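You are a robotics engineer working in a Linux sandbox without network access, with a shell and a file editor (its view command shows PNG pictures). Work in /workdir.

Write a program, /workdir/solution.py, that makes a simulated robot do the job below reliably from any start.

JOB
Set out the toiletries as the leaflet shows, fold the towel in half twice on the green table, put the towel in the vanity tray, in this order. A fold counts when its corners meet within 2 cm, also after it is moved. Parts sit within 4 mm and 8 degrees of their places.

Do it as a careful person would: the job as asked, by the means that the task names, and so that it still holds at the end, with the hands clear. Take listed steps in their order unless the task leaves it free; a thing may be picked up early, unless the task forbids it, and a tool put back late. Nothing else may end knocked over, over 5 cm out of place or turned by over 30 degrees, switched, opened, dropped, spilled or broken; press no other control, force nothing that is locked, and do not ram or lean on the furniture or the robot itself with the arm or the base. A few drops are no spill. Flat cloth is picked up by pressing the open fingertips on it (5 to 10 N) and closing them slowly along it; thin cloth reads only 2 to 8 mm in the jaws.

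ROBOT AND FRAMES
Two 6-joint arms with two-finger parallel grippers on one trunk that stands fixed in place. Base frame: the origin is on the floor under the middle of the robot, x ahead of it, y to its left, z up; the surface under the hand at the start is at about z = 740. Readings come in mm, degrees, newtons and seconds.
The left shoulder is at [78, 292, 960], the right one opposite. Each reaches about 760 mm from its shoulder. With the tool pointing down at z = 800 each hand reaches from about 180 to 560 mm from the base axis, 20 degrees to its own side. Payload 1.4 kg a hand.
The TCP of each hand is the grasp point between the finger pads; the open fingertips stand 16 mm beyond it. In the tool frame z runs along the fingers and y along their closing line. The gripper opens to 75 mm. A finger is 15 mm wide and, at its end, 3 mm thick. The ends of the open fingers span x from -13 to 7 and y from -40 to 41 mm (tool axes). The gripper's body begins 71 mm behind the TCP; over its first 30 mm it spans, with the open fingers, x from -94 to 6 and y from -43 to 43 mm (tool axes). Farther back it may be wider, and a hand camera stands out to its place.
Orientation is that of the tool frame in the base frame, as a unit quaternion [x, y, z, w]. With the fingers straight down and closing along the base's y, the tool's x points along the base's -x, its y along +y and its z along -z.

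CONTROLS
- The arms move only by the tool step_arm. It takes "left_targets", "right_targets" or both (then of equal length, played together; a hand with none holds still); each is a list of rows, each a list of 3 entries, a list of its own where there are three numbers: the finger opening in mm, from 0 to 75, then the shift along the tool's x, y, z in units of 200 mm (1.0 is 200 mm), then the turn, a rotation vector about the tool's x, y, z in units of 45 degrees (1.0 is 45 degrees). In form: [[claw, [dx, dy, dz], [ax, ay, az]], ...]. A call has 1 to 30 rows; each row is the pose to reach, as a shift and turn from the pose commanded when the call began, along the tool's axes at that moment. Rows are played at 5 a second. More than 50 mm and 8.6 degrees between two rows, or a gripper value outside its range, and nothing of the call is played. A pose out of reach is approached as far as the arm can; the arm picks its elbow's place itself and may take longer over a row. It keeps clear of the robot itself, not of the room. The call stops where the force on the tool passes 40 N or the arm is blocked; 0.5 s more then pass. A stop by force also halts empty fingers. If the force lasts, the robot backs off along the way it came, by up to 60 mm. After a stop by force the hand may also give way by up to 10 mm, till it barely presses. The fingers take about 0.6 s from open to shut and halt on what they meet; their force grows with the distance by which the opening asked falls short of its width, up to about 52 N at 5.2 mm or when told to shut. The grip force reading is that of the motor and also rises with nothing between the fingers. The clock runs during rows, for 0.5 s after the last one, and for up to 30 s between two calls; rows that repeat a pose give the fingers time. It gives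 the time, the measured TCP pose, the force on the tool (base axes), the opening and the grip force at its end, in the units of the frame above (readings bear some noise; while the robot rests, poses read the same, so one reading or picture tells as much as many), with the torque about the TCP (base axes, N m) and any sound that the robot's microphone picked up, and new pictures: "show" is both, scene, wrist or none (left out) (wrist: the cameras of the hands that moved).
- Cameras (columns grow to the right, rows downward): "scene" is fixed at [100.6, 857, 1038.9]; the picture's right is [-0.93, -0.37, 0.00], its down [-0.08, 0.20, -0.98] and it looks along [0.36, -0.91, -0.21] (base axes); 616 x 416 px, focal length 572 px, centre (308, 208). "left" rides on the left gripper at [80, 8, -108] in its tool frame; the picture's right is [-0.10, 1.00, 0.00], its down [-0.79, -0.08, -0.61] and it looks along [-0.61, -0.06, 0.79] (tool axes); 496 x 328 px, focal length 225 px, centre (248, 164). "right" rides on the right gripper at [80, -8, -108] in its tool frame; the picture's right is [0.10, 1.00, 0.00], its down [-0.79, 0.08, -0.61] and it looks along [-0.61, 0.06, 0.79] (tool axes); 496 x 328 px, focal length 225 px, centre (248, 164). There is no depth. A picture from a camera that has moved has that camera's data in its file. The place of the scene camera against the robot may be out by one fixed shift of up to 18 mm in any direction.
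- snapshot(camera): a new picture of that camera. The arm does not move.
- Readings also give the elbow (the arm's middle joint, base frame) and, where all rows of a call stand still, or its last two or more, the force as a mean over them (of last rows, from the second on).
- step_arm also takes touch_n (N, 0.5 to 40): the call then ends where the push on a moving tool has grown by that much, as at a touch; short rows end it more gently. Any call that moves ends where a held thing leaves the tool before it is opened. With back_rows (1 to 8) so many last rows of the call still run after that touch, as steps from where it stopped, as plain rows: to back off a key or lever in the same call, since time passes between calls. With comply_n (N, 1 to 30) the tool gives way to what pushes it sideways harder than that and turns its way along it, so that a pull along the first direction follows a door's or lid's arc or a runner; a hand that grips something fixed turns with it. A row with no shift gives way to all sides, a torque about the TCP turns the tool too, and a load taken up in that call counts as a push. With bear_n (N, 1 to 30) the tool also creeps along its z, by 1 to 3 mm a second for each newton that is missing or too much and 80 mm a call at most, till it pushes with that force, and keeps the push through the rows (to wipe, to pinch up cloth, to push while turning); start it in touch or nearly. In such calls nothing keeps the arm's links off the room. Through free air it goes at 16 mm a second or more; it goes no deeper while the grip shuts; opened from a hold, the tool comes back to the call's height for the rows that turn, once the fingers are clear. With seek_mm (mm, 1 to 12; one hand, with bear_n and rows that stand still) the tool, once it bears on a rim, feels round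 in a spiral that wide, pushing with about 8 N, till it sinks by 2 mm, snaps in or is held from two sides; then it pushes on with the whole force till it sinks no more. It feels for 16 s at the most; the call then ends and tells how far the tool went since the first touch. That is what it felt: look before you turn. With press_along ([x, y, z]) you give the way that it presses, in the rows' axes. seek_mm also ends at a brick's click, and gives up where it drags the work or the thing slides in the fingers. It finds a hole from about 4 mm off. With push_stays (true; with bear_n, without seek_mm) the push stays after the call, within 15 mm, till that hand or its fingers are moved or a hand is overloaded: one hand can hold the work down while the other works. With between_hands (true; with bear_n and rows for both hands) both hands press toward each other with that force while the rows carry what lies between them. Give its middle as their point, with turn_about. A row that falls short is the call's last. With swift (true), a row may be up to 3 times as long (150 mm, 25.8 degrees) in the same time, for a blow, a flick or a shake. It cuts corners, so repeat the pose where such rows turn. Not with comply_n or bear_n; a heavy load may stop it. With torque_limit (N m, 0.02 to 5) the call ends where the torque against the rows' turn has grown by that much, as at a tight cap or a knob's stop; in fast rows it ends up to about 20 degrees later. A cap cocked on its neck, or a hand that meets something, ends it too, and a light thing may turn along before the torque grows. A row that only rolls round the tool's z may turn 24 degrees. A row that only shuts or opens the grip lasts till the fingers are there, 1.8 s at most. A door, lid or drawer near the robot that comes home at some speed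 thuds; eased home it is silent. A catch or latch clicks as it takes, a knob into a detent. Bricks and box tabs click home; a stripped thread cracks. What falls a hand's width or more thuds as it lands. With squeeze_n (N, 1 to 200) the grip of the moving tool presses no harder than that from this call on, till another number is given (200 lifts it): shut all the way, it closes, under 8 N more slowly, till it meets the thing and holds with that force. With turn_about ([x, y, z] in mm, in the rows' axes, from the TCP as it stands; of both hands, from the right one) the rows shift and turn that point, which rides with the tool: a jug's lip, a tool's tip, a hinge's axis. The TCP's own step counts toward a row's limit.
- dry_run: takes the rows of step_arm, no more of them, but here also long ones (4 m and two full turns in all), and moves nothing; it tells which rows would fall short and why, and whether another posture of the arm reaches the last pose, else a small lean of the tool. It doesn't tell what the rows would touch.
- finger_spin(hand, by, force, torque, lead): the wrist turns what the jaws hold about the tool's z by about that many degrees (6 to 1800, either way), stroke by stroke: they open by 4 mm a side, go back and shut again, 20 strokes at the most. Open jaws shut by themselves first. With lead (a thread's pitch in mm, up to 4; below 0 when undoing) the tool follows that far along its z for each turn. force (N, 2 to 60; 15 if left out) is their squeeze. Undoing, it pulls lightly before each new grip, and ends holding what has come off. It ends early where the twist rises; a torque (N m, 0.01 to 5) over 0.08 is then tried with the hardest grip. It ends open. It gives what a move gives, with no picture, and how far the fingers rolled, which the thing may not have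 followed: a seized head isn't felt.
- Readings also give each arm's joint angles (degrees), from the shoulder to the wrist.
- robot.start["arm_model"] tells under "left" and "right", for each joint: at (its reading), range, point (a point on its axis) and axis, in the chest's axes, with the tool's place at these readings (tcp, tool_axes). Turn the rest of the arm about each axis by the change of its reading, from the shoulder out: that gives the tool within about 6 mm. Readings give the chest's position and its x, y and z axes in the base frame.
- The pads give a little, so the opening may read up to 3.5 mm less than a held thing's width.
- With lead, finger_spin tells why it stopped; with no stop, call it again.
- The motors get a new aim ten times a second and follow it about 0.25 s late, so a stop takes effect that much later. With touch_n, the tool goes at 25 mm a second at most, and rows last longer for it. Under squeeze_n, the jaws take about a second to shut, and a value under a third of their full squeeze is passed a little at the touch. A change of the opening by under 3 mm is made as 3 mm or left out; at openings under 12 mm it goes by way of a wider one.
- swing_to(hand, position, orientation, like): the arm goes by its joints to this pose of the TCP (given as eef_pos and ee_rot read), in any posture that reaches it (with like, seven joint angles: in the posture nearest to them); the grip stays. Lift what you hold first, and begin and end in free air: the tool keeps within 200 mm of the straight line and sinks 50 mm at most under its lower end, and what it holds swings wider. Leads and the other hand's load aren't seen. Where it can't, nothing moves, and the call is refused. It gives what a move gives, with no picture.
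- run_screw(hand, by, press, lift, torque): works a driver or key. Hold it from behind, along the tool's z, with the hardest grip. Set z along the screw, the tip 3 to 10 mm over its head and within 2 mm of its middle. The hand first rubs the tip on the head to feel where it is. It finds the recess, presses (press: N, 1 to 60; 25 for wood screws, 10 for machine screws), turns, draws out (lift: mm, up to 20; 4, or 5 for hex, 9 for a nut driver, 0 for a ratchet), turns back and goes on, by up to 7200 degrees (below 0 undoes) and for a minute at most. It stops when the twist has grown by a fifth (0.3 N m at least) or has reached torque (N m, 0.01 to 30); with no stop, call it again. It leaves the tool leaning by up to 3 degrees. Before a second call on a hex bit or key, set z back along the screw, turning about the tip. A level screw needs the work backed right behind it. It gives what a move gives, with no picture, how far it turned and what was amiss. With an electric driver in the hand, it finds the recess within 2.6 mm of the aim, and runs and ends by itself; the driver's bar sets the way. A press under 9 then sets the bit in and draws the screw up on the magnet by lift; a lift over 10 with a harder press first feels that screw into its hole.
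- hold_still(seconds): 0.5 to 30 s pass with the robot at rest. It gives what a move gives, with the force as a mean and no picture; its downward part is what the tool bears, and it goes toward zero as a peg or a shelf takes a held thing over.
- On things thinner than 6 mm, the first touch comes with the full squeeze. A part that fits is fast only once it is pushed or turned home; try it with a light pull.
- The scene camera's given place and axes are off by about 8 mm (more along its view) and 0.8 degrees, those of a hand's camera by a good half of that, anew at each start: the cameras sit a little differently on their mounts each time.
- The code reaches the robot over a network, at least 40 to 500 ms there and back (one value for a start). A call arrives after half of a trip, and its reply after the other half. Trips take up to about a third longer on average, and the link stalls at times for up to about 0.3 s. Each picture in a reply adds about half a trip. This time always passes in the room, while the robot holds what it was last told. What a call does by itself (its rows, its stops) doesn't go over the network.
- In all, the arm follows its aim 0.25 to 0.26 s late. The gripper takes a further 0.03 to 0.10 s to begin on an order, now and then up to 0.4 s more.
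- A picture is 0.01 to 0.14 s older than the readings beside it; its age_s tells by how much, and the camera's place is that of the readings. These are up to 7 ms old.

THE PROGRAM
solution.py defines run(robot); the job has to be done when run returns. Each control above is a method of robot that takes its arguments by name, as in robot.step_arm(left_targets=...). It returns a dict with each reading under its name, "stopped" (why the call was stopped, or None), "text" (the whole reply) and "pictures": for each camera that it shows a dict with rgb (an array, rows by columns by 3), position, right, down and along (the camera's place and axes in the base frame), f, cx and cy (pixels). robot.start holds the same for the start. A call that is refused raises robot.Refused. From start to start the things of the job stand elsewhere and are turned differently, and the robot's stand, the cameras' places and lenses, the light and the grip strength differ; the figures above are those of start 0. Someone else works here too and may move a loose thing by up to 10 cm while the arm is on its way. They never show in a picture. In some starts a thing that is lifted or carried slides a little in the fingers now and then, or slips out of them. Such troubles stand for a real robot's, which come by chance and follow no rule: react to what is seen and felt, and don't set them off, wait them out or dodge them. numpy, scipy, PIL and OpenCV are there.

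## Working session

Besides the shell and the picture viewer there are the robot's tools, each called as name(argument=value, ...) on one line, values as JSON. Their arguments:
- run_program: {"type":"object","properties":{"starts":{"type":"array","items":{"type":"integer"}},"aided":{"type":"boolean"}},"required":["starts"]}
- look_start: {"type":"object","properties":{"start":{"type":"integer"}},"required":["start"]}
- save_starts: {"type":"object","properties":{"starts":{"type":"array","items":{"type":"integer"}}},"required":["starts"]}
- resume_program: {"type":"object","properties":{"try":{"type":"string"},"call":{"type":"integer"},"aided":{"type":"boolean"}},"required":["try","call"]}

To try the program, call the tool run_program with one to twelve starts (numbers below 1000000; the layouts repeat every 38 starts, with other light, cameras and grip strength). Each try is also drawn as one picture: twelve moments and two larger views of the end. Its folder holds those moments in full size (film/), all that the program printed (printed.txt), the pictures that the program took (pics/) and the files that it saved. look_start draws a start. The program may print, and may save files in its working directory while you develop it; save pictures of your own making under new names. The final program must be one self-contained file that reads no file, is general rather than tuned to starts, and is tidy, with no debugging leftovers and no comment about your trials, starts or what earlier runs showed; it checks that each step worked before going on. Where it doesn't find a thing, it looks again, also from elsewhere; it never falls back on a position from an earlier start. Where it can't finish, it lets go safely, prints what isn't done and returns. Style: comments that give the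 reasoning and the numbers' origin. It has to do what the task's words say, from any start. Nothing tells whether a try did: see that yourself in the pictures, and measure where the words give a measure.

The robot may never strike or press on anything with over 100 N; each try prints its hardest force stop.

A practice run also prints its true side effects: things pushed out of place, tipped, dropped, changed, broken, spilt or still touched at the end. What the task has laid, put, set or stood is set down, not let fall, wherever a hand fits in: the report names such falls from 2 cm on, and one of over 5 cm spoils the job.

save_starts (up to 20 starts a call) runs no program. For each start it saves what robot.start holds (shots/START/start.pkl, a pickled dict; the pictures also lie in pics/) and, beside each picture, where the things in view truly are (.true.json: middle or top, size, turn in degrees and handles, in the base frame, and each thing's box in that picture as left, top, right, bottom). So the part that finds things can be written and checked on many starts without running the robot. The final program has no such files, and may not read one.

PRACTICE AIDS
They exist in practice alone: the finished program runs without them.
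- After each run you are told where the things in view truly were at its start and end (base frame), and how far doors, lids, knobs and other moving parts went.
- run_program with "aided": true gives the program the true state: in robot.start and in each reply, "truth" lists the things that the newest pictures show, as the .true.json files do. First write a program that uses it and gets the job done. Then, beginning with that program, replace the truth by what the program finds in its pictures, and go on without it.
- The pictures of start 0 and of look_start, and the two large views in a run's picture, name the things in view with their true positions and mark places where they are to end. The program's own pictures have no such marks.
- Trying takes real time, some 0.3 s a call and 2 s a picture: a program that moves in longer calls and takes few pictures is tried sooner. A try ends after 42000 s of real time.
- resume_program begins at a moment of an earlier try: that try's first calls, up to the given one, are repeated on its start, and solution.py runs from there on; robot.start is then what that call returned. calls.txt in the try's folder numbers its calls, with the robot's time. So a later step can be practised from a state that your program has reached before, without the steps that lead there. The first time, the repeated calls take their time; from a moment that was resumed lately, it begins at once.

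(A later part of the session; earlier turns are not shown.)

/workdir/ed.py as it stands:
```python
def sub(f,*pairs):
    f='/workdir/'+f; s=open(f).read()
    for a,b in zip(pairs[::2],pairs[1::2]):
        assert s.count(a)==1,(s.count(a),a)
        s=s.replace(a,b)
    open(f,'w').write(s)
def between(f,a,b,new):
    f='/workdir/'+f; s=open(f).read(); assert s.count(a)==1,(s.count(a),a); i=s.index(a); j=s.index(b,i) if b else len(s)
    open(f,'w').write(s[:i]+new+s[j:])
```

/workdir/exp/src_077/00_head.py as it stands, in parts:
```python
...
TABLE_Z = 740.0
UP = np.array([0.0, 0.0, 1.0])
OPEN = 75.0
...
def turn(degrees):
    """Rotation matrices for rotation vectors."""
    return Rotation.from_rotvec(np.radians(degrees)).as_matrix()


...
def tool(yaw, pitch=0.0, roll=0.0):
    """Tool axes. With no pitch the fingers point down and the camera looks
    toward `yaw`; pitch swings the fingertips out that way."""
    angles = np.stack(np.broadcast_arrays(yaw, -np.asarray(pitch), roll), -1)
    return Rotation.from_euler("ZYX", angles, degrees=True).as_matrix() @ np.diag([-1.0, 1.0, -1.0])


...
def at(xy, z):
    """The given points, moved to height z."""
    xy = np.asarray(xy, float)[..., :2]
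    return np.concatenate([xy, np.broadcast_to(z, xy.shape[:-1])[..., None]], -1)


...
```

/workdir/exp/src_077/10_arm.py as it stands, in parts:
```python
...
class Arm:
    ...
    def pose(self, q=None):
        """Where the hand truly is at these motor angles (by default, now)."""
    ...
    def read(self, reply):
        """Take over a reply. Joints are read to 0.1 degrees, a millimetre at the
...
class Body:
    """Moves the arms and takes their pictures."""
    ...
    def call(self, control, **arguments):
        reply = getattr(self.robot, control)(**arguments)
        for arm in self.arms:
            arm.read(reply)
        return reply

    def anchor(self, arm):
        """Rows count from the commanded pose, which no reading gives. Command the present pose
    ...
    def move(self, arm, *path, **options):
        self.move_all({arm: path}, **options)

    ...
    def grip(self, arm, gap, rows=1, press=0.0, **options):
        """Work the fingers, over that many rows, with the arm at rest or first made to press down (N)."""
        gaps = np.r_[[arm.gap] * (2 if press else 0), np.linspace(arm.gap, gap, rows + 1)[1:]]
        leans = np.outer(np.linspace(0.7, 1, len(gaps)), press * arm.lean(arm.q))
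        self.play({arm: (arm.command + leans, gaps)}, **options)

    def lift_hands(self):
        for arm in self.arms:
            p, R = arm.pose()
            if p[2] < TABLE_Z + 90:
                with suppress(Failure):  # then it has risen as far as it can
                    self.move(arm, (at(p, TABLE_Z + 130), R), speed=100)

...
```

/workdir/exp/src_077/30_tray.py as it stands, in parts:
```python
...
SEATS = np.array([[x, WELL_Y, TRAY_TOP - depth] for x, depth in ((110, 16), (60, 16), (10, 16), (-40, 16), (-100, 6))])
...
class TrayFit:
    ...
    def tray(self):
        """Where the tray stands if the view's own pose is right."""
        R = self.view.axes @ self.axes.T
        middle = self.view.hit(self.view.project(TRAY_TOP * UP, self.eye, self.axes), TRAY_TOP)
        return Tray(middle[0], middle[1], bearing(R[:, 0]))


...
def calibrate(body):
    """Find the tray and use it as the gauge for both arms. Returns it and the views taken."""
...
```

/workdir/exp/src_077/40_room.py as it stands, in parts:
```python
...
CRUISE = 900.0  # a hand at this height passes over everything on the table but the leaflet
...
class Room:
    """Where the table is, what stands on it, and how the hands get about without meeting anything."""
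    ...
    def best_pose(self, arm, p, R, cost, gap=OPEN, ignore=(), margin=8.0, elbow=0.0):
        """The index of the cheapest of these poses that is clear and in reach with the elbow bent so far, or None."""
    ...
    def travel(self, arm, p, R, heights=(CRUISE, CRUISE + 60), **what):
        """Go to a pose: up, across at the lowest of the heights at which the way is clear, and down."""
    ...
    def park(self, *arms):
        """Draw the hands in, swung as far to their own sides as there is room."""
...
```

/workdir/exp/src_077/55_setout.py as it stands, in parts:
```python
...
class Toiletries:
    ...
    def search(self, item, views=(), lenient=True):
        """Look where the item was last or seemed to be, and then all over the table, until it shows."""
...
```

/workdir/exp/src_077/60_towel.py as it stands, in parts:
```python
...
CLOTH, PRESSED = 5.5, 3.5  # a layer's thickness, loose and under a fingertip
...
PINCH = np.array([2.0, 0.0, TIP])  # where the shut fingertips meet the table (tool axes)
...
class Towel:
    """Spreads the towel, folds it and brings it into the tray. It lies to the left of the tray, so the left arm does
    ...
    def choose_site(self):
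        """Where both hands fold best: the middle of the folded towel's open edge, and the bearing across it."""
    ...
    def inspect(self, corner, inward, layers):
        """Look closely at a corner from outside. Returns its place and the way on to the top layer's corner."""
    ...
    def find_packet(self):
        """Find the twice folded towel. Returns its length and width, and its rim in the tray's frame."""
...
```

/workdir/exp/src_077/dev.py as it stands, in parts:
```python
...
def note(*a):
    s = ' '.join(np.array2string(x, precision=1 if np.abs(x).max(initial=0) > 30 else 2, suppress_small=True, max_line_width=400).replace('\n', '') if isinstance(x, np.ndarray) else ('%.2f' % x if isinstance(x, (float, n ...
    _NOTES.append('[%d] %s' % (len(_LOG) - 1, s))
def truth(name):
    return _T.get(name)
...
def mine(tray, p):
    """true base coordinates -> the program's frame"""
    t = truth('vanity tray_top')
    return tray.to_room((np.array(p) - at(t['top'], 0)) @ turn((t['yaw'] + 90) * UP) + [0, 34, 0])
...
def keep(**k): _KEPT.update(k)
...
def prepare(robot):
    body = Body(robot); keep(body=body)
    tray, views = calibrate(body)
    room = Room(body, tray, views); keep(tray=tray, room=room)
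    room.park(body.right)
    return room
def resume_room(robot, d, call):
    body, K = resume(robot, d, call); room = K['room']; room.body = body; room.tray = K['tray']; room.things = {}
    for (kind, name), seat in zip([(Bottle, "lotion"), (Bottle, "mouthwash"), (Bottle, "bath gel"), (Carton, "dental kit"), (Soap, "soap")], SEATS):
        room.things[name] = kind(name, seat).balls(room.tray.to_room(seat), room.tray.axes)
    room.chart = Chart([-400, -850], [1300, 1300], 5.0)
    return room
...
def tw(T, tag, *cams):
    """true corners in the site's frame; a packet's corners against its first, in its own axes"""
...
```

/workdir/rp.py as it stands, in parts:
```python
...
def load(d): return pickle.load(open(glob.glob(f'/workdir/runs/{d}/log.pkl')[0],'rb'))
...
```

```bash
cd /workdir && cat build.py; sed -n 116,200p src/dev.py; ls -t exp | head -30; ls *.py *.sh; cat src/70_run.py
```

```text
"""build.py [exp file] | build.py final"""
import sys,glob
arg=sys.argv[1] if len(sys.argv)>1 else None
src=''.join(open(f).read() for f in sorted(glob.glob('/workdir/src/[0-9]*.py')))
if arg=='final':
    src=''.join(l for l in src.splitlines(True) if not l.rstrip().endswith('#dbg')).rstrip()+'\n'
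else:
    if arg: src+=open(arg).read()
    src+=open('/workdir/src/dev.py').read()
compile(src,'solution.py','exec')
open('/workdir/solution.py','w').write(src)
    room.park(body.right)
    return room
def resume_room(robot, d, call):
    body, K = resume(robot, d, call); room = K['room']; room.body = body; room.tray = K['tray']; room.things = {}
    for (kind, name), seat in zip([(Bottle, "lotion"), (Bottle, "mouthwash"), (Bottle, "bath gel"), (Carton, "dental kit"), (Soap, "soap")], SEATS):
        room.things[name] = kind(name, seat).balls(room.tray.to_room(seat), room.tray.axes)
    room.chart = Chart([-400, -850], [1300, 1300], 5.0)
    return room
def st(room, tag, *cams):
    for c in cams or ('scene',): room.body.robot.snapshot(camera=c)
    L = room.body.left; t = truth('towel')
    note(tag, corners_true(room.tray).round(), t['lies_open'], t['top_z'], 'gap', L.opening, 'tips', L.pose()[0] + L.pose()[1] @ PINCH)
    return corners_true(room.tray)
_NAMES = {'lotion': 'lotion bottle', 'mouthwash': 'mouthwash bottle', 'bath gel': 'bath gel bottle', 'dental kit': 'dental kit', 'soap': 'wrapped soap'}
def off_truth(tray, item, foot, axes):
    """centre minus true centre, yaw minus true yaw, true tilt"""
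    t = truth(_NAMES[item.name])
    if not t or not truth('vanity tray_top'): return np.zeros(0)
    return np.r_[foot + item.height / 2 * axes[:, 2] - mine(tray, t['centre']), 0 if item.round else wrap(bearing(axes[:, 1]) - t['yaw'], 180), t['tilt']].round(1)

def tw(T, tag, *cams):
    """true corners in the site's frame; a packet's corners against its first, in its own axes"""
    for c in cams: T.body.robot.snapshot(camera=c)
    C = corners_true(T.room.tray)
    if not len(C): return note(tag)
    own = lambda p: (p - T.site[0]) @ turn(T.site[1] * UP)
    tips = [own(a.pose()[0] + a.pose()[1] @ PINCH).round().astype(int).tolist() for a in T.body.arms if a.gap == 0 and a.opening > 0.5]
    D = norm((C[:, None] - C)[..., :2])[np.triu_indices(4, 1)]
    P = own(C)
    if D.max() < 80: P[1:] -= P[0]; D = D[[D.argmax()]]
    note(tag, str(P.round().astype(int).tolist()).replace(' ', ''), 'tips' * bool(tips), str(tips or '').replace(' ', ''), 'D', D[D < 80].round().astype(int).tolist())
def setup(robot, d, call):
    room = resume_room(robot, d, call)
    T = Towel(room); keep(towel=T)
    return T
def pk(T, tag, *cams):
    """packet: centre, axis bearing, corners against the lowest in its own axes"""
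    for c in cams: T.body.robot.snapshot(camera=c)
    t = truth('towel'); tray = T.room.tray
    if not t or not truth('vanity tray_top'): return note(tag)
    C, Q, M = corners_true(tray), mine(tray, t['corners']), mine(tray, t['centre'])
    i = norm((Q - C.mean(0))[:, :2]).argmin(); Q = np.roll(Q, -i, 0)
    a, b = Q[0] - Q[1] + Q[3] - Q[2], Q[0] - Q[3] + Q[1] - Q[2]
    if norm(a) < norm(b): a, b = b, a
    P = (C - C[0]) @ turn(bearing(a) * UP)
    note(tag, 'mid', tray.to_own(M)[:2].round(), 'axis %d %d' % (bearing(a), bearing(b)), 'size %d %d' % (norm(a) / 2, norm(b) / 2), 'top', t['top_z'], 'z0 %d' % (C[0, 2] - 740), str(P[1:].round().astype(int).tolist()).replace(' ', ''), 'D %d' % norm((C[:, None] - C)[..., :2]).max())
    return M, bearing(a)
final_078.txt
src_077
e32.py
src_075
e_dog.py
src_074
src_072
src_069
e31.py
final_065.txt
src_064
towel_v9.txt
tmp.py
e30.txt
e29.py
e28.py
towel_v8.txt
towel_v7.txt
e27.py
towel_v6.txt
towel_v5.txt
e26.py
towel_v4.txt
e20.py
e25.py
e24.py
e23.py
e22.py
e21.py
lib2.txt
an1.py
an10.py
an10b.py
an11.py
an12.py
an13.py
an14.py
an15.py
an16.py
an17.py
an18.py
an19.py
an2.py
an20.py
an21.py
an22.py
an3.py
an4.py
an5.py
an6.py
an7.py
an8.py
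an9.py
bd0.py
both.py
build.py
ck0.py
col0.py
col1.py
col2.py
col3.py
col4.py
col5.py
col6.py
col7.py
dr0.py
ed.py
fr0.py
fr1.py
fr2.py
it0.py
it1.py
it2.py
it3.py
it4.py
it5.py
it6.py
it7.py
it8.py
it9.py
judge.py
kin.py
ks.py
lay.py
mk30.py
mo0.py
mo1.py
mo2.py
mo3.py
mo4.py
mo5.py
mo6.py
mo7.py
mo8.py
mo9.py
mont.py
nf.sh
ov.sh
pl0.py
pl1.py
pl2.py
pl3.py
pl4.py
rg0.py
rg1.py
rm0.py
rp.py
rw0.py
shots.py
si0.py
si1.py
slips.py
solution.py
sp.sh
st0.py
summ.py
t1.py
t2.py
tip0.py
tip1.py
tn0.py
tr0.py
tr1.py
tr2.py
tr3.py
tr4.py
# ---------------------------------------------------------------- the job

def run(robot):
    body, to_do = Body(robot), ["set out the toiletries", "fold the towel twice and put it in the tray"]
    keep(body=body)  #dbg
    try:
        tray, views = calibrate(body)
        room = Room(body, tray, views)
        towel = Towel(room)
        keep(tray=tray, room=room, towel=towel)  #dbg
        toiletries = Toiletries(room, views, towel)
        toiletries.set_out()
        note("SETOUT")  #dbg
        del to_do[0]
        towel.put_away()
        to_do = ["make sure that the toiletries are still in their wells"]
        toiletries.set_out(toiletries.take_stock(toiletries.items))
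        to_do = ["draw the hands back"]
        room.park(*body.arms)
        note("DONE")  #dbg
    except (Failure, robot.Refused, ValueError) as failure:  # the last comes from a fit with nothing to go on
        note(_tb.format_exc())  #dbg
        print("Stopped, since %s. Not done: %s." % (failure, "; ".join(to_do)))
        with suppress(Failure, robot.Refused):  # each step puts down what it holds when it fails
            for arm in body.arms:
                body.grip(arm, min(arm.opening + 20, OPEN))
            body.lift_hands()
```

```bash
cd /workdir && grep -H "STOWED" runs/07[567]*/notes.txt | sed 's/runs.//; s/.notes.txt//' | cut -c1-170; grep -h "FOLD2" runs/077*/notes.txt | cut -c1-100
```

```text
075_start1031:[536] STOWED mid [-47.  33.] axis 93 -176 size 191 135 top 784.00 z0 9 [[1,0,20],[7,2,12],[4,-3,6]] D 7
075_start1061:[504] STOWED mid [-43.  31.] axis 89 -179 size 195 132 top 784.00 z0 9 [[-5,2,24],[8,-3,17],[1,1,7]] D 13
075_start1065:[617] STOWED mid [-45.  27.] axis 89 179 size 193 131 top 791.00 z0 9 [[1,-2,20],[12,-6,14],[2,-1,8]] D 13
075_start1078:[522] STOWED mid [-40.  29.] axis 91 -178 size 194 134 top 784.00 z0 9 [[-3,1,19],[8,-1,12],[2,1,6]] D 11
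075_start1081:[523] STOWED mid [-45.  30.] axis 96 -173 size 183 138 top 790.00 z0 8 [[-16,11,24],[-9,1,13],[2,-2,8]] D 21
075_start1083:[831] STOWED mid [-39.  22.] axis 136 -132 size 192 132 top 792.00 z0 12 [[-16,0,17],[-19,-4,9],[-3,0,5]] D 19
075_start1084:[465] STOWED mid [-38.  29.] axis 87 178 size 193 132 top 786.00 z0 9 [[-5,0,21],[9,-7,17],[1,-1,8]] D 15
075_start1085:[431] STOWED mid [-43.  30.] axis 88 178 size 191 137 top 785.00 z0 9 [[-8,9,20],[4,4,13],[1,-1,6]] D 13
075_start1086:[540] STOWED mid [-43.  31.] axis 92 -178 size 197 133 top 783.00 z0 9 [[13,3,22],[21,1,18],[8,-5,7]] D 21
075_start1087:[677] STOWED mid [-30.  33.] axis 88 -179 size 193 136 top 783.00 z0 27 [[-15,-8,12],[-10,-12,8],[-3,-1,5]] D 16
075_start1088:[453] STOWED mid [-41.  33.] axis 90 -178 size 191 133 top 785.00 z0 9 [[-18,3,19],[0,-2,13],[-1,-3,7]] D 18
075_start1098:[583] STOWED mid [-33.  28.] axis 133 -135 size 189 136 top 786.00 z0 9 [[-11,1,23],[2,-3,14],[-2,-1,6]] D 14
076_start1060:[526] STOWED mid [-35.  30.] axis 130 -137 size 189 135 top 785.00 z0 13 [[-5,-1,18],[6,-9,15],[0,-4,5]] D 14
076_start1083:[810] STOWED mid [-34.  31.] axis 129 -139 size 192 132 top 785.00 z0 8 [[-3,-2,23],[7,-6,19],[0,-1,6]] D 10
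076_start1089:[611] STOWED mid [-31.  31.] axis 83 175 size 191 132 top 786.00 z0 9 [[-2,-6,22],[8,-8,19],[3,-6,12]] D 11
076_start1090:[562] STOWED mid [-38.  34.] axis 90 -179 size 194 133 top 781.00 z0 11 [[0,-1,20],[8,-6,15],[5,-3,6]] D 10
076_start1091:[616] STOWED mid [-40.  24.] axis 89 -179 size 189 134 top 791.00 z0 9 [[-9,0,20],[6,-4,13],[1,3,7]] D 15
076_start1092:[558] STOWED mid [-33.  29.] axis 87 177 size 188 136 top 785.00 z0 9 [[-9,2,23],[5,-2,18],[0,7,7]] D 14
076_start1093:[454] STOWED mid [-44.  26.] axis 94 -175 size 193 131 top 790.00 z0 10 [[-3,-1,19],[8,-2,11],[3,-3,5]] D 11
076_start1094:[690] STOWED mid [-37.  30.] axis 88 178 size 194 132 top 786.00 z0 10 [[-3,-5,20],[10,-5,16],[-1,1,5]] D 12
076_start1095:[492] STOWED mid [-46.  29.] axis 92 -177 size 191 134 top 786.00 z0 9 [[-6,-1,21],[6,-4,13],[1,2,5]] D 12
076_start1096:[427] STOWED mid [-44.  32.] axis 89 -179 size 193 133 top 784.00 z0 10 [[-6,4,21],[5,-2,14],[0,-1,6]] D 12
076_start1097:[642] STOWED mid [-42.  29.] axis 90 179 size 192 134 top 785.00 z0 9 [[-4,1,21],[9,1,17],[1,3,9]] D 12
076_start1099:[1358] STOWED mid [-38.  25.] axis 90 -178 size 188 134 top 789.00 z0 21 [[0,-4,-7],[3,-2,-13],[-14,2,12]] D 17
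077_start1100:[692] STOWED mid [-40.  28.] axis 90 -179 size 193 134 top 787.00 z0 8 [[-16,6,22],[4,4,11],[1,3,6]] D 20
077_start1101:[576] STOWED mid [-43.  27.] axis 92 -177 size 190 134 top 789.00 z0 9 [[-3,-1,19],[4,0,12],[2,-2,6]] D 7
077_start1102:[451] STOWED mid [-43.  30.] axis 93 -175 size 190 133 top 787.00 z0 9 [[-4,2,21],[9,-2,11],[3,-1,5]] D 13
077_start1103:[601] STOWED mid [-40.  29.] axis 89 -179 size 192 132 top 787.00 z0 9 [[-11,-2,20],[4,-2,11],[2,1,6]] D 15
077_start1104:[745] STOWED mid [-32.  33.] axis 85 177 size 192 133 top 781.00 z0 15 [[-4,-3,20],[5,-5,18],[3,-3,11]] D 9
077_start1105:[440] STOWED mid [-44.  33.] axis 90 -179 size 193 133 top 782.00 z0 9 [[-4,-2,22],[6,-2,17],[3,-3,10]] D 10
077_start1106:[610] STOWED mid [-40.  30.] axis 93 -176 size 193 134 top 785.00 z0 8 [[-4,1,18],[6,-5,12],[2,0,6]] D 11
077_start1107:[477] STOWED mid [-44.  25.] axis 89 -179 size 192 131 top 791.00 z0 8 [[-8,0,24],[7,-3,11],[1,-1,5]] D 15
077_start1108:[461] STOWED mid [-38.  27.] axis 90 -179 size 190 135 top 787.00 z0 9 [[-6,3,21],[5,1,12],[2,-1,6]] D 11
077_start1109:[491] STOWED mid [-44.  26.] axis 89 -179 size 191 134 top 789.00 z0 8 [[-8,5,21],[5,0,12],[2,1,6]] D 13
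077_start1121:[797] STOWED mid [-36.  19.] axis 136 -133 size 187 134 top 793.00 z0 10 [[0,-3,25],[11,-3,10],[3,-3,5]] D 11
[615] FOLD2 [[9,193,3],[-8,-5,22],[-6,11,11],[-4,5,5]]   D [16]
[501] FOLD2 [[-4,200,3],[1,1,19],[-2,5,12],[0,4,6]]   D [5]
[379] FOLD2 [[-1,196,3],[-2,2,22],[0,15,10],[0,5,5]]   D [15]
[519] FOLD2 [[5,194,3],[0,-6,21],[-2,7,11],[-1,5,6]]   D [13]
[670] FOLD2 [[-2,189,4],[-1,2,18],[-2,11,12],[-1,9,6]]   D [11]
[371] FOLD2 [[1,199,3],[2,0,20],[-1,9,11],[1,5,6]]   D [9]
[531] FOLD2 [[2,199,3],[-2,1,18],[4,12,11],[-1,4,6]]   D [13]
[404] FOLD2 [[-1,199,3],[-1,-4,29],[2,12,10],[1,3,5]]   D [16]
[388] FOLD2 [[2,198,3],[-3,-6,21],[-2,7,12],[1,6,6]]   D [13]
[420] FOLD2 [[-3,192,3],[-7,-9,22],[-1,7,13],[-1,4,6]]   D [17]
[724] FOLD2 [[-6,200,4],[3,1,24],[2,14,9],[3,6,4]]   D [14]
```

```bash
cd /workdir && cat exp/e32.py | head -60; cat exp/e31.py | head -40; grep -H "FOLD2" runs/07[0-6]*/notes.txt | sed 's/runs.//; s/.notes.txt//' | python3 -c "
import sys,re,numpy as np
for l in sys.stdin:
    Q=np.array(eval(re.search(r'\[\[.*\]\]',l)[0])); Q[0]=0; Q=Q[np.argsort(Q[:,2])]
    if Q[-1,2]>23 or Q[:,1].max()-Q[-1,1]>17: print(l.strip())
"; cat ed.py
```

```text
_init = Towel.__init__
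def _init2(self, room):
    _init(self, room); self.slack = 15.0
Towel.__init__ = _init2
def run(robot):
    self = T = setup(robot, '067_start1007', 410)
    for arm in self.body.arms: self.body.grip(arm, arm.gap)
    T.room.tray.filled = list(SEATS)
    T.middle = mine(self.room.tray, truth('towel')['centre'])
    T.first_fold()
070_start1029:[405] FOLD2 [[9,204,3],[3,-21,38],[7,4,26],[8,-19,5]]   D [25]
070_start1030:[335] FOLD2 [[-2,193,3],[-4,-9,24],[0,8,12],[-5,-3,5]]   D [17]
070_start1032:[367] FOLD2 [[6,197,3],[-4,-10,20],[1,10,10],[-4,1,6]]   D [21]
070_start1033:[479] FOLD2 [[-7,189,3],[-4,-8,20],[4,14,7],[0,-2,6]]   D [23]
070_start1034:[416] FOLD2 [[-4,192,3],[-5,-11,24],[-3,4,11],[-4,-3,6]]   D [15]
070_start1035:[1318] FOLD2 [[-2,202,15],[-2,-7,-6],[-2,-2,-11],[-5,-20,9]]   D [20]
070_start1036:[419] FOLD2 [[0,194,3],[-1,-9,22],[3,9,9],[-2,-3,6]]   D [18]
071_start1038:[506] FOLD2 [[-12,201,3],[-1,6,24],[4,19,8],[1,2,6]]   D [19]
071_start1046:[346] FOLD2 [[-9,208,3],[-6,-5,24],[-4,8,12],[0,2,6]]   D [13]
072_start1050:[399] FOLD2 [[-10,203,3],[3,0,27],[2,8,12],[2,5,6]]   D [8]
072_start1056:[409] FOLD2 [[1,199,4],[5,4,24],[4,17,11],[2,7,5]]   D [17]
073_start1064:[445] FOLD2 [[-7,191,3],[-4,2,24],[-3,11,11],[1,5,6]]   D [11]
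073_start1072:[475] FOLD2 [[-10,195,3],[3,-14,27],[-4,0,14],[-4,1,7]]   D [17]
074_start1074:[391] FOLD2 [[-3,204,3],[-1,-3,24],[1,11,13],[3,5,5]]   D [14]
074_start1078:[420] FOLD2 [[1,201,3],[-1,-10,34],[-3,0,25],[7,-23,4]]   D [25]
074_start1081:[678] FOLD2 [[-7,193,3],[0,-1,25],[0,11,11],[-1,4,6]]   D [12]
075_start1061:[430] FOLD2 [[0,192,3],[-2,0,24],[2,15,11],[-2,5,6]]   D [16]
075_start1085:[365] FOLD2 [[-2,202,3],[-8,-6,37],[-6,7,30],[6,-6,4]]   D [18]
075_start1098:[509] FOLD2 [[-5,199,3],[1,-10,24],[0,4,13],[-1,-1,6]]   D [14]
076_start1092:[481] FOLD2 [[8,202,3],[-4,-8,24],[-5,8,12],[-10,0,6]]   D [16]
076_start1095:[412] FOLD2 [[17,217,3],[1,-4,24],[4,10,12],[-2,5,5]]   D [14]
076_start1099:[550] FOLD2 [[2,191,5],[6,0,20],[12,20,8],[-1,7,6]]   D [23]
def sub(f,*pairs):
    f='/workdir/'+f; s=open(f).read()
    for a,b in zip(pairs[::2],pairs[1::2]):
        assert s.count(a)==1,(s.count(a),a)
        s=s.replace(a,b)
    open(f,'w').write(s)
def between(f,a,b,new):
    f='/workdir/'+f; s=open(f).read(); assert s.count(a)==1,(s.count(a),a); i=s.index(a); j=s.index(b,i) if b else len(s)
    open(f,'w').write(s[:i]+new+s[j:])
```

```bash
cd /workdir && cat > exp/e33.py <<'E'
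def pat(T, point, yaw, gap, press, shift=np.zeros(3)):
    arm, pitch = T.arm, np.arange(0, 76, 4)
    R = tool(yaw, pitch)
    best = T.room.best_pose(arm, point - R @ PINCH, R, pitch, gap, margin=6.0, elbow=36)
    p, R = point - R[best] @ PINCH, R[best]
    T.room.travel(arm, p + 60 * UP, R, (TABLE_Z + 90, CRUISE))
    T.body.move(arm, (p + 40 * UP, R, gap), (p + 10 * UP, R), speed=60)
    T.body.move(arm, (p, R), (p + shift, R), speed=40, press=press)
    note('  pat', pitch[best], arm.pose()[0] - p - shift, arm.force)
    T.body.move(arm, (p + shift + 60 * UP, R), speed=60)
def run(robot):
    room = prepare(robot)
    room.tray.filled = list(SEATS)
    self = T = Towel(room); keep(towel=T)
    T.site = T.choose_site(); T.axis = T.site[1] + 90
    size, _ = T.find_packet()
    corner = self.middle + turn(self.axis * UP) @ at(size / 2, 0.0)
    T.inspect(corner, T.axis - 135, 4)
    tw(T, 'BEFORE', 'scene')
    for a, b in ((-35, -35), (-35, 35)):
        pat(T, at(self.middle + turn(self.axis * UP) @ [size[0] / 2 + a, b, 0], TABLE_Z + 4 * PRESSED), T.axis, 40.0, 2.0)
        T.body.grip(T.arm, 0)
        T.inspect(corner, T.axis - 135, 4)
        tw(T, 'PAT', 'scene')
E
python3 build.py exp/e33.py
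```

```text
(no output)
```

resume_program(try="078_start1210", call=357, aided=true)

```text
start 1210: the program ran to its end; ended at 540 s after 0 calls; force stops 0; side effects: none; picture: runs/079_start1210/film.png
truly, at the start (base frame, mm): lotion bottle middle [415.0, 105.0, 779.0], turned -99.0 degrees; mouthwash bottle middle [497.0, 106.0, 779.0], turned 103.0 degrees; bath gel bottle middle [378.0, -181.0, 779.0], turned -125.0 degrees; dental kit middle [395.0, -283.0, 785.0], turned -49.0 degrees; wrapped soap middle [396.0, -374.0, 750.0], turned -94.0 degrees; towel middle [540.0, 283.0, 760.0], its own corners [[560.0, 322.0, 743.0], [590.0, 206.0, 744.0], [498.0, 155.0, 743.0], [482.0, 408.0, 743.0]], 34% lying open; green table top [680.0, 120.0, 740.0], turned -90.0 degrees; vanity tray top [570.0, -141.0, 746.0], turned -90.0 degrees
truly, at the end (base frame, mm): lotion bottle middle [681.0, -279.0, 787.0], turned -141.0 degrees; mouthwash bottle middle [630.0, -278.0, 787.0], turned 64.0 degrees; bath gel bottle middle [580.0, -278.0, 787.0], turned -147.0 degrees; dental kit middle [531.0, -279.0, 793.0], turned -90.0 degrees; wrapped soap middle [469.0, -279.0, 768.0], turned -77.0 degrees; towel middle [444.0, 337.0, 753.0], its own corners [[376.0, 420.0, 743.0], [372.0, 419.0, 762.0], [381.0, 441.0, 753.0], [377.0, 422.0, 749.0]], 28% lying open; green table top [680.0, 120.0, 740.0], turned -90.0 degrees; vanity tray top [570.0, -141.0, 746.0], turned -90.0 degrees; vanity tray middle [570.0, -175.0, 752.0], turned -90.0 degrees
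) for name in ("left", "right")]
                                         ~~~^^^^^^^^^^^^^^^^^^^
  File "solution.py", line 123, in __init__
    model, picture = start["arm_model"][name], start["pictures"][name]
                                               ~~~~~~~~~~~~~~~~~^^^^^^
KeyError: 'left'
```

```bash
cd /workdir && python3 - <<'E'
from ed import *
sub('exp/e33.py',"    room = prepare(robot)\n","    robot.start['pictures'] = {c: robot.snapshot(camera=c)['pictures'][c] for c in ('left', 'right')}\n    note(np.array(robot.start['arm_model']['left']['at']), np.array(robot.start['left_joint angles']))\n    room = prepare(robot)\n")
E
python3 build.py exp/e33.py
```

```text
(no output)
```

resume_program(try="078_start1210", call=357, aided=true)

```text
start 1210: the program ran to its end; ended at 585 s after 35 calls; force stops 0; side effects: none; picture: runs/080_start1210/film.png
truly, at the start (base frame, mm): lotion bottle middle [415.0, 105.0, 779.0], turned -99.0 degrees; mouthwash bottle middle [497.0, 106.0, 779.0], turned 103.0 degrees; bath gel bottle middle [378.0, -181.0, 779.0], turned -125.0 degrees; dental kit middle [395.0, -283.0, 785.0], turned -49.0 degrees; wrapped soap middle [396.0, -374.0, 750.0], turned -94.0 degrees; towel middle [540.0, 283.0, 760.0], its own corners [[560.0, 322.0, 743.0], [590.0, 206.0, 744.0], [498.0, 155.0, 743.0], [482.0, 408.0, 743.0]], 34% lying open; green table top [680.0, 120.0, 740.0], turned -90.0 degrees; vanity tray top [570.0, -141.0, 746.0], turned -90.0 degrees
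truly, at the end (base frame, mm): lotion bottle middle [681.0, -279.0, 787.0], turned -141.0 degrees; mouthwash bottle middle [630.0, -278.0, 787.0], turned 64.0 degrees; bath gel bottle middle [580.0, -278.0, 787.0], turned -147.0 degrees; dental kit middle [531.0, -279.0, 793.0], turned -90.0 degrees; wrapped soap middle [469.0, -279.0, 768.0], turned -77.0 degrees; towel middle [444.0, 337.0, 753.0], its own corners [[376.0, 420.0, 743.0], [372.0, 419.0, 762.0], [381.0, 441.0, 753.0], [377.0, 422.0, 749.0]], 28% lying open; green table top [680.0, 120.0, 740.0], turned -90.0 degrees; vanity tray top [570.0, -141.0, 746.0], turned -90.0 degrees; vanity tray middle [570.0, -175.0, 752.0], turned -90.0 degrees

    dark = cv2.resize(window, None, fx=4, fy=4) < (np.percentile(window, 2) + np.percentile(window, 60)) / 2
           ~~~~~~~~~~^^^^^^^^^^^^^^^^^^^^^^^^^^
cv2.error: OpenCV(4.12.0) /io/opencv/modules/imgproc/src/resize.cpp:4208: error: (-215:Assertion failed) !ssize.empty() in function 'resize'
```

```bash
cd /workdir && head -1 runs/080_start1210/notes.txt; tail -22 runs/080_start1210/notes.txt | cut -c1-200
```

```text
[2] [30.3 14.   0.  87.2 78.3 89.5 30.1] [-4.6 32.2  0.  70.3 78.4 89.2  0.6]
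[29] cal view left [24.   4.5 49.1 66.2 58.  72. ] 41 8 False
[32] cal view left [30.4 37.1 75.8 47.6 57.3 79.1] 11 2 False
[35] cal view left [ 27.3  -3.3 115.   45.4  58.2  84.6] 56 8 False
[35] Traceback (most recent call last):
  File "solution.py", line 2402, in run
    try: _run(_Logged(robot))
         ~~~~^^^^^^^^^^^^^^^^
  File "solution.py", line 2357, in run
    room = prepare(robot)
  File "solution.py", line 2483, in prepare
    tray, views = calibrate(body)
                  ~~~~~~~~~^^^^^^
  File "solution.py", line 792, in calibrate
    tips[arm] = fingertip_pixels(own)
                ~~~~~~~~~~~~~~~~^^^^^
  File "solution.py", line 689, in fingertip_pixels
    dark = cv2.resize(window, None, fx=4, fy=4) < (np.percentile(window, 2) + np.percentile(window, 60)) / 2
           ~~~~~~~~~~^^^^^^^^^^^^^^^^^^^^^^^^^^
cv2.error: OpenCV(4.12.0) /io/opencv/modules/imgproc/src/resize.cpp:4208: error: (-215:Assertion failed) !ssize.empty() in function 'resize'


[35] real 28.01 cpu 1.72
```

```bash
cd /workdir && ls runs/078_start1210/pics | head -8; cat runs/078_start1210/pics/000_left.json
```

```text
000_left.json
000_left.png
000_right.json
000_right.png
000_scene.json
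000_scene.png
006_left.json
006_left.png
{"position": [226.6, 138.2, 1093.4], "right": [0.1019, 0.9947, -0.0111], "down": [0.7844, -0.0734, 0.6159], "along": [0.6118, -0.0715, -0.7877], "f": 225.0, "cx": 248.0, "cy": 164.0, "age_s": 0.035}
```

save_starts(starts=[1210])

```text
shots/1210: start.pkl, pics/000_scene.true.json, pics/000_right.true.json, pics/000_left.true.json
```

```bash
cd /workdir && python3 - <<'E'
from ed import *
between('exp/e33.py',"    robot.start['pictures'] =","    room.tray.filled","""    robot.start['pictures'] = _pickle.load(open('/workdir/shots/1210/start.pkl', 'rb'))['pictures']
    body = Body(robot); keep(body=body)
    body.call('hold_still', seconds=0.5)
    for arm in body.arms: body.anchor(arm); body.grip(arm, OPEN)
    body.lift_hands()
    tray, views = calibrate(body)
    room = Room(body, tray, views); keep(tray=tray, room=room)
    room.park(body.right)
""")
E
python3 build.py exp/e33.py
```

```text
(no output)
```

resume_program(try="078_start1210", call=357, aided=true)

```text
start 1210: the program ran to its end; ended at 567 s after 27 calls; force stops 0; side effects: none; picture: runs/082_start1210/film.png
truly, at the start (base frame, mm): lotion bottle middle [415.0, 105.0, 779.0], turned -99.0 degrees; mouthwash bottle middle [497.0, 106.0, 779.0], turned 103.0 degrees; bath gel bottle middle [378.0, -181.0, 779.0], turned -125.0 degrees; dental kit middle [395.0, -283.0, 785.0], turned -49.0 degrees; wrapped soap middle [396.0, -374.0, 750.0], turned -94.0 degrees; towel middle [540.0, 283.0, 760.0], its own corners [[560.0, 322.0, 743.0], [590.0, 206.0, 744.0], [498.0, 155.0, 743.0], [482.0, 408.0, 743.0]], 34% lying open; green table top [680.0, 120.0, 740.0], turned -90.0 degrees; vanity tray top [570.0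, -141.0, 746.0], turned -90.0 degrees
truly, at the end (base frame, mm): bath gel bottle middle [580.0, -278.0, 787.0], turned -147.0 degrees; dental kit middle [531.0, -279.0, 793.0], turned -90.0 degrees; wrapped soap middle [469.0, -279.0, 768.0], turned -77.0 degrees; towel middle [444.0, 337.0, 753.0], its own corners [[376.0, 420.0, 743.0], [372.0, 419.0, 762.0], [381.0, 441.0, 753.0], [377.0, 422.0, 749.0]], 28% lying open; green table top [680.0, 120.0, 740.0], turned -90.0 degrees; vanity tray top [570.0, -141.0, 746.0], turned -90.0 degrees; vanity tray middle [570.0, -175.0, 752.0], turned -90.0 degrees
_Logged(robot))
         ~~~~^^^^^^^^^^^^^^^^
  File "solution.py", line 2360, in run
    tray, views = calibrate(body)
                  ~~~~~~~~~^^^^^^
  File "solution.py", line 775, in calibrate
    raise Failure("the vanity tray was not found")
<run_path>.Failure: the vanity tray was not found
```

```bash
cd /workdir && tail -22 runs/081_start1210/notes.txt | cut -c1-200
```

```text
tail: cannot open 'runs/081_start1210/notes.txt' for reading: No such file or directory
```

```bash
cd /workdir && cat > exp/e34.py <<'E'
def run(robot):
    room = prepare(robot)
E
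python3 build.py exp/e34.py
```

```text
(no output)
```

run_program(starts=[1210], aided=true)

```text
start 1210: the program ran to its end; ended at 88 s after 63 calls; force stops 0; side effects: none; picture: runs/083_start1210/film.png
truly, at the start (base frame, mm): lotion bottle middle [415.0, 105.0, 779.0], turned -99.0 degrees; mouthwash bottle middle [497.0, 106.0, 779.0], turned 103.0 degrees; bath gel bottle middle [378.0, -181.0, 779.0], turned -125.0 degrees; dental kit middle [395.0, -283.0, 785.0], turned -49.0 degrees; wrapped soap middle [396.0, -374.0, 750.0], turned -94.0 degrees; towel middle [540.0, 283.0, 760.0], its own corners [[560.0, 322.0, 743.0], [590.0, 206.0, 744.0], [498.0, 155.0, 743.0], [482.0, 408.0, 743.0]], 34% lying open; green table top [680.0, 120.0, 740.0], turned -90.0 degrees; vanity tray top [570.0, -141.0, 746.0], turned -90.0 degrees
truly, at the end (base frame, mm): lotion bottle middle [415.0, 105.0, 779.0], turned -99.0 degrees; mouthwash bottle middle [497.0, 106.0, 779.0], turned 103.0 degrees; bath gel bottle middle [378.0, -181.0, 779.0], turned -125.0 degrees; dental kit middle [395.0, -283.0, 785.0], turned -49.0 degrees; wrapped soap middle [396.0, -374.0, 750.0], turned -94.0 degrees; towel middle [540.0, 283.0, 760.0], its own corners [[560.0, 322.0, 743.0], [590.0, 206.0, 744.0], [498.0, 155.0, 743.0], [482.0, 408.0, 743.0]], 34% lying open; vanity tray top [570.0, -141.0, 746.0], turned -90.0 degrees; vanity tray middle [570.0, -175.0, 752.0], turned -90.0 degrees
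```

```bash
cd /workdir && d=$(ls -d runs/08*_start1210 | tail -1); tail -2 $d/notes.txt; n=$(tail -1 $d/notes.txt | awk -F'[][]' '{print $2}'); python3 - <<E
from ed import *
between('exp/e33.py',"    robot.start['pictures'] =","    room.tray.filled","""    room = resume_room(robot, '${d#runs/}', $n); body = room.body
    body.left.gap = 44.0; body.right.gap = body.right.opening
    for arm in body.arms: body.anchor(arm)
    body.lift_hands()
    robot.snapshot(camera='scene')
""")
sub('exp/e33.py',"    size, _ =","    T.middle = mine(room.tray, truth('towel')['centre'])\n    size, _ =")
E
python3 build.py exp/e33.py
```

```text
[54] cal view left [42.6 34.5 68.6 72.4 84.7 84.6] 82 0 False
[63] real 52.43 cpu 2.92
```

resume_program(try="078_start1210", call=357, aided=true)

```text
start 1210: the program ran to its end; ended at 598 s after 35 calls; force stops 0; side effects: none; picture: runs/084_start1210/film.png
truly, at the start (base frame, mm): lotion bottle middle [415.0, 105.0, 779.0], turned -99.0 degrees; mouthwash bottle middle [497.0, 106.0, 779.0], turned 103.0 degrees; bath gel bottle middle [378.0, -181.0, 779.0], turned -125.0 degrees; dental kit middle [395.0, -283.0, 785.0], turned -49.0 degrees; wrapped soap middle [396.0, -374.0, 750.0], turned -94.0 degrees; towel middle [540.0, 283.0, 760.0], its own corners [[560.0, 322.0, 743.0], [590.0, 206.0, 744.0], [498.0, 155.0, 743.0], [482.0, 408.0, 743.0]], 34% lying open; green table top [680.0, 120.0, 740.0], turned -90.0 degrees; vanity tray top [570.0, -141.0, 746.0], turned -90.0 degrees
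truly, at the end (base frame, mm): lotion bottle middle [681.0, -279.0, 787.0], turned -141.0 degrees; mouthwash bottle middle [630.0, -278.0, 787.0], turned 64.0 degrees; bath gel bottle middle [580.0, -278.0, 787.0], turned -147.0 degrees; dental kit middle [531.0, -279.0, 793.0], turned -90.0 degrees; wrapped soap middle [469.0, -279.0, 768.0], turned -77.0 degrees; towel middle [444.0, 336.0, 753.0], its own corners [[376.0, 419.0, 743.0], [369.0, 417.0, 761.0], [381.0, 440.0, 752.0], [376.0, 422.0, 748.0]], 28% lying open; vanity tray top [570.0, -141.0, 746.0], turned -90.0 degrees; vanity tray middle [570.0, -175.0, 752.0], turned -90.0 degrees
```

```bash
cd /workdir && d=$(ls -d runs/08*_start1210 | tail -1); tail -22 $d/notes.txt | cut -c1-200
```

```text
[66] site [366.  233.8 740. ] 0 [-195.  410.  740.] 15.63 15.63
[76] shot 3 cover 0.26 [[367. 419. 743.] [363. 418. 762.] [372. 440. 753.] [368. 421. 749.]] 0.28
[76] packet [-127.4  515.8  740. ] 94.50 [201.2 143. ]
[79]   corner left [360.6 441.9 742.8] -44.30 [0.68 1.  ]
[79]   inset 4 [  1.65 -20.94   0.  ] True
[80] BEFORE [[1,185,3],[-4,-1,19],[5,21,10],[1,2,6]]   D [24]
[83]   pat 0 [-2.59 -0.19 -0.9 ] [-0.5  0.7  3.2]
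[88]   corner left [359.8 442.4 742.8] -44.10 [0.66 1.  ]
[88]   inset 4 [  1.65 -20.94   0.  ] True
[89] PAT [[1,185,3],[-6,-2,18],[6,21,9],[1,3,5]]   D [26]
[92]   pat 0 [-3.98 -1.33 -1.24] [-0.7  0.1  3.9]
[97]   corner left [359.2 442.4 742.8] -44.10 [0.67 1.  ]
[97]   inset 4 [  1.65 -20.94   0.  ] True
[98] PAT [[1,184,3],[-7,-2,18],[5,21,9],[0,3,5]]   D [26]
[98] real 47.20 cpu 1.34
```

```bash
cd /workdir && cat > an23.py <<'E'
import sys,re,glob,numpy as np
np.set_printoptions(linewidth=200,suppress=True,precision=2)
rows=[];names=[]
for run in sys.argv[1:]:
  for d in sorted(glob.glob(f'runs/{run}_start*')):
    try: T=open(d+'/notes.txt').read()
    except OSError: continue
    yaw=float(re.search(r'\] site \[.*?\] (-?\d+)',T)[1]) if '] site' in T else 0
    c,s_=np.cos(np.radians(yaw)),np.sin(np.radians(yaw))
    al=lambda t:abs(np.array(t.split(),float)@[-s_,c,0])
    for part in T.split('] FOLD1 ')[1:]:
        P=np.array(eval(re.match(r'(\[\[.*?\]\])',part)[1]),float)
        m=re.search(r'FOLD2 (\[\[.*?\]\])',part); r2=re.findall(r'inset 2 \[(.*?)\]',part); r=re.search(r'inset 4 \[(.*?)\]',part); s=re.search(r'STOWED .*?(\[\[.*\]\]) D (\d+)',part)
        if not(m and r and len(r2)==2): continue
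        L=sorted(np.flatnonzero(P[:,1]>0),key=lambda i:P[i,2]); mate={0:1,1:0,2:3,3:2}; o=[L[0],L[1],mate[L[1]],mate[L[0]]]
        Q=np.array(eval(m[1]),float); Q[0]=0; Q=Q[o]-Q[o[0]]
        rows.append((al(r2[1]),al(r2[0]),(P[o[2]]-P[o[3]])[1],(P[o[1]]-P[o[0]])[1],Q[2,1]-Q[3,1],Q[3,1],al(r[1]),int(s[2]) if s else -1)); names.append(d[5:])
R=np.array(rows)
for i in np.argsort(R[:,0]): print('short %4.0f bare %2.0f | true right %3.0f left %3.0f | L3-L4 %3.0f L4 %3.0f read %3.0f final %3d'%tuple(R[i]),names[i])
for lo,hi in ((0,5),(5,8),(8,11),(11,14),(14,17),(17,40)):
    k=(R[:,0]>=lo)&(R[:,0]<hi); print(lo,hi,k.sum(),R[k].mean(0),R[k].std(0))
E
python3 an23.py 070 071 072 073 074 075 076 077
```

```text
short    0 bare  2 | true right   6 left   1 | L3-L4  20 L4 -10 read  19 final  18 070_start1032
short    1 bare 12 | true right   3 left -19 | L3-L4  25 L4 -21 read  22 final  -1 070_start1029
short    1 bare  1 | true right   4 left  -2 | L3-L4  22 L4  -8 read  22 final  -1 070_start1033
short    3 bare  2 | true right   9 left   1 | L3-L4  16 L4  -8 read  12 final  17 073_start1069
short    3 bare  0 | true right  11 left   2 | L3-L4  15 L4   4 read  16 final  18 071_start1044
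short    3 bare  5 | true right   9 left  -5 | L3-L4  18 L4  -9 read  17 final  18 070_start1036
short    3 bare  0 | true right   9 left   2 | L3-L4  16 L4  -5 read  15 final  17 074_start1065
short    5 bare  0 | true right  12 left   6 | L3-L4  14 L4  -1 read  14 final  12 073_start1063
short    5 bare  0 | true right  12 left   7 | L3-L4  20 L4   0 read  22 final  -1 076_start1099
short    5 bare  0 | true right  11 left   6 | L3-L4  12 L4   6 read  14 final  15 072_start1052
short    6 bare  3 | true right   8 left  -3 | L3-L4  16 L4 -11 read  16 final  20 070_start1035
short    6 bare  1 | true right   9 left  -3 | L3-L4  17 L4  -9 read  13 final  15 070_start1030
short    6 bare  0 | true right  11 left  -1 | L3-L4  15 L4  -4 read  14 final  10 076_start1083
short    6 bare  0 | true right  15 left   4 | L3-L4  11 L4  -5 read  12 final  13 071_start1039
short    7 bare  0 | true right  12 left  -5 | L3-L4  20 L4 -18 read  24 final  -1 070_start1035
short    7 bare  0 | true right  12 left   4 | L3-L4  13 L4   2 read  11 final  13 077_start1102
short    7 bare  0 | true right  15 left  -6 | L3-L4  13 L4  -6 read  12 final  13 075_start1085
short    7 bare  0 | true right  13 left   5 | L3-L4  11 L4   7 read   9 final  14 071_start1047
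short    7 bare  0 | true right   8 left  -4 | L3-L4  16 L4  -5 read  12 final  14 070_start1031
short    7 bare  0 | true right  12 left   2 | L3-L4  16 L4  -4 read  14 final  15 077_start1107
short    7 bare  0 | true right  15 left   5 | L3-L4  13 L4  -6 read  12 final  15 077_start1103
short    7 bare  0 | true right  11 left   4 | L3-L4  12 L4  -1 read   8 final  14 074_start1081
short    7 bare  0 | true right  10 left  -2 | L3-L4  16 L4  -8 read  17 final  14 070_start1033
short    8 bare  0 | true right  13 left   3 | L3-L4  15 L4   1 read  14 final  13 073_start1071
short    8 bare  0 | true right  13 left   4 | L3-L4  11 L4   1 read  11 final  11 077_start1106
short    8 bare  0 | true right  11 left   4 | L3-L4  16 L4  -5 read  14 final  20 077_start1100
short    8 bare  1 | true right  11 left   0 | L3-L4  17 L4  -5 read  16 final  17 073_start1062
short    8 bare  3 | true right  12 left  -4 | L3-L4  15 L4  -4 read  14 final  14 072_start1058
short    9 bare  4 | true right  17 left -24 | L3-L4  10 L4 -10 read  14 final  22 074_start1078
short    9 bare  0 | true right  15 left   3 | L3-L4   9 L4   0 read  10 final   8 074_start1082
short    9 bare  0 | true right  14 left   4 | L3-L4  17 L4  -2 read  18 final  15 075_start1084
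short    9 bare  0 | true right  13 left   4 | L3-L4  15 L4   0 read  16 final  13 075_start1061
short    9 bare  0 | true right  15 left   2 | L3-L4  12 L4  -2 read  11 final  12 076_start1096
short    9 bare  0 | true right  13 left   4 | L3-L4   9 L4   0 read  11 final  10 077_start1105
short   10 bare  0 | true right  17 left   2 | L3-L4  13 L4   6 read  13 final  18 071_start1038
short   10 bare  0 | true right  15 left   6 | L3-L4   7 L4   8 read   5 final  12 072_start1057
short   10 bare  2 | true right  12 left  -5 | L3-L4  16 L4 -11 read  16 final  23 070_start1029
short   10 bare  2 | true right  10 left  -3 | L3-L4  15 L4 -11 read  14 final  14 070_start1034
short   10 bare  1 | true right  11 left  -1 | L3-L4  16 L4  -8 read  13 final  14 076_start1092
short   10 bare  0 | true right  17 left   3 | L3-L4   9 L4   3 read   9 final  11 076_start1093
short   10 bare  0 | true right  15 left   4 | L3-L4   4 L4   1 read   5 final   7 077_start1101
short   10 bare  1 | true right  11 left  -1 | L3-L4  17 L4  -6 read  18 final  14 076_start1060
short   10 bare  0 | true right  15 left   7 | L3-L4  11 L4   4 read   2 final  11 074_start1075
short   10 bare  0 | true right  13 left   5 | L3-L4  14 L4   0 read  10 final  13 072_start1055
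short   11 bare  0 | true right  14 left   9 | L3-L4   9 L4   2 read   7 final   9 077_start1104
short   11 bare  0 | true right  14 left   2 | L3-L4  13 L4   0 read  13 final  12 072_start1049
short   11 bare  0 | true right  15 left   4 | L3-L4  10 L4  10 read   6 final  19 071_start1037
short   11 bare  0 | true right  17 left   6 | L3-L4   6 L4   6 read   3 final   7 075_start1031
short   11 bare  0 | true right  15 left  -1 | L3-L4  12 L4  -2 read  13 final  10 072_start1061
short   11 bare  0 | true right  12 left   5 | L3-L4  16 L4   0 read  12 final  14 073_start1070
short   11 bare  0 | true right  16 left  -5 | L3-L4  14 L4  -4 read  13 final  12 076_start1095
short   11 bare  1 | true right  15 left  11 | L3-L4   8 L4  17 read   4 final  21 075_start1086
short   12 bare  0 | true right  14 left   7 | L3-L4  13 L4   4 read  16 final  11 072_start1056
short   12 bare  0 | true right  11 left   4 | L3-L4  14 L4   1 read  13 final  11 071_start1042
short   12 bare  1 | true right  16 left   2 | L3-L4  13 L4   1 read  11 final  11 077_start1121
short   12 bare  0 | true right  20 left   5 | L3-L4   9 L4   2 read   6 final  11 073_start1064
short   12 bare  0 | true right  18 left   3 | L3-L4  10 L4   1 read   7 final  11 075_start1078
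short   12 bare  0 | true right  15 left   6 | L3-L4   9 L4   2 read   8 final  11 076_start1089
short   12 bare  0 | true right  12 left   5 | L3-L4   6 L4   9 read   0 final  13 071_start1048
short   12 bare  0 | true right  14 left   5 | L3-L4  14 L4   3 read  12 final  13 074_start1069
short   12 bare  1 | true right   9 left  -2 | L3-L4  14 L4   1 read  11 final  12 076_start1094
short   12 bare  0 | true right  15 left   5 | L3-L4  13 L4  -6 read  11 final  11 077_start1108
short   13 bare  0 | true right  20 left   7 | L3-L4   9 L4   4 read   6 final  10 076_start1090
short   13 bare  0 | true right  18 left   4 | L3-L4   8 L4   0 read   9 final   8 072_start1050
short   13 bare  0 | true right  14 left   4 | L3-L4  15 L4   1 read  17 final  13 072_start1054
short   13 bare  0 | true right  21 left   1 | L3-L4  12 L4  -3 read   8 final  14 071_start1043
short   13 bare  1 | true right  18 left   0 | L3-L4  10 L4   3 read   9 final  12 071_start1041
short   14 bare  0 | true right  20 left   3 | L3-L4   7 L4  10 read   8 final  13 071_start1040
short   14 bare  0 | true right  21 left   3 | L3-L4   7 L4   2 read   4 final  10 073_start1073
short   14 bare  1 | true right  16 left   3 | L3-L4  10 L4   7 read  10 final  14 072_start1051
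short   14 bare  0 | true right  17 left   7 | L3-L4   9 L4  -2 read  10 final  12 073_start1067
short   14 bare  0 | true right  14 left   1 | L3-L4  12 L4  -3 read   8 final  15 076_start1091
short   14 bare  0 | true right  21 left   5 | L3-L4  16 L4  -9 read  14 final  13 077_start1109
short   14 bare  0 | true right  17 left   5 | L3-L4  14 L4  -3 read   8 final  12 074_start1074
short   14 bare  0 | true right  16 left   6 | L3-L4  12 L4  -2 read  11 final  11 074_start1079
short   15 bare  0 | true right  14 left   1 | L3-L4  14 L4   1 read  11 final  12 076_start1097
short   15 bare  1 | true right  16 left  -1 | L3-L4  14 L4 -16 read  16 final  17 076_start1099
short   16 bare  0 | true right  19 left   2 | L3-L4  11 L4  -8 read  12 final  18 075_start1088
short   16 bare  0 | true right  16 left   4 | L3-L4  10 L4   6 read   8 final  13 075_start1065
short   16 bare  0 | true right  17 left   3 | L3-L4  13 L4  -5 read  11 final  10 071_start1046
short   17 bare  0 | true right  22 left  -1 | L3-L4  14 L4 -10 read  19 final  14 075_start1098
short   17 bare  0 | true right  20 left   2 | L3-L4  11 L4  -4 read  11 final   7 072_start1059
short   18 bare  0 | true right  24 left   2 | L3-L4   4 L4  -9 read  16 final  21 075_start1081
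short   18 bare  0 | true right  21 left   3 | L3-L4   2 L4  -8 read  11 final  13 074_start1080
short   18 bare  0 | true right  20 left   1 | L3-L4   9 L4  -5 read  12 final  11 074_start1077
short   18 bare  1 | true right  21 left   1 | L3-L4  14 L4 -14 read  17 final  18 073_start1072
short   18 bare  0 | true right  21 left  -1 | L3-L4   7 L4  -8 read  14 final  16 075_start1087
short   19 bare  0 | true right  20 left   1 | L3-L4   5 L4  -4 read   9 final   7 074_start1076
short   19 bare  0 | true right  19 left   8 | L3-L4   1 L4   0 read  13 final  15 073_start1066
short   20 bare  2 | true right  28 left  -3 | L3-L4  -3 L4 -13 read  17 final  19 075_start1083
short   20 bare  0 | true right  24 left  -1 | L3-L4   7 L4  -7 read   7 final  10 073_start1068
short   22 bare  0 | true right  25 left   1 | L3-L4  -6 L4  -5 read  12 final  17 072_start1053
0 5 7 [ 2.04  3.01  7.29 -2.86 18.86 -8.14 17.49 12.29] [1.1  3.81 2.76 7.   3.4  6.83 3.53 8.41]
5 8 19 [ 6.62  0.32 11.74  1.58 14.58 -3.47 13.82 12.58] [0.85 0.7  2.02 4.08 2.66 5.77 3.86 5.23]
8 11 21 [ 9.65  0.78 13.76  1.   12.29 -1.19 11.48 13.71] [0.76 1.14 2.02 6.58 3.6  5.74 4.39 4.1 ]
11 14 23 [12.24  0.3  15.96  3.52 10.83  2.57  9.23 11.87] [0.93 0.33 3.18 3.3  2.99 4.83 4.12 2.61]
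14 17 11 [15.12  0.12 17.18  2.91 12.64 -4.64 11.69 13.36] [0.95 0.19 2.44 2.61 1.97 5.66 3.28 2.35]
17 40 11 [18.98  0.41 22.09  1.27  4.64 -7.   12.62 14.  ] [1.46 0.54 2.64 2.67 5.65 3.88 2.96 4.55]
```

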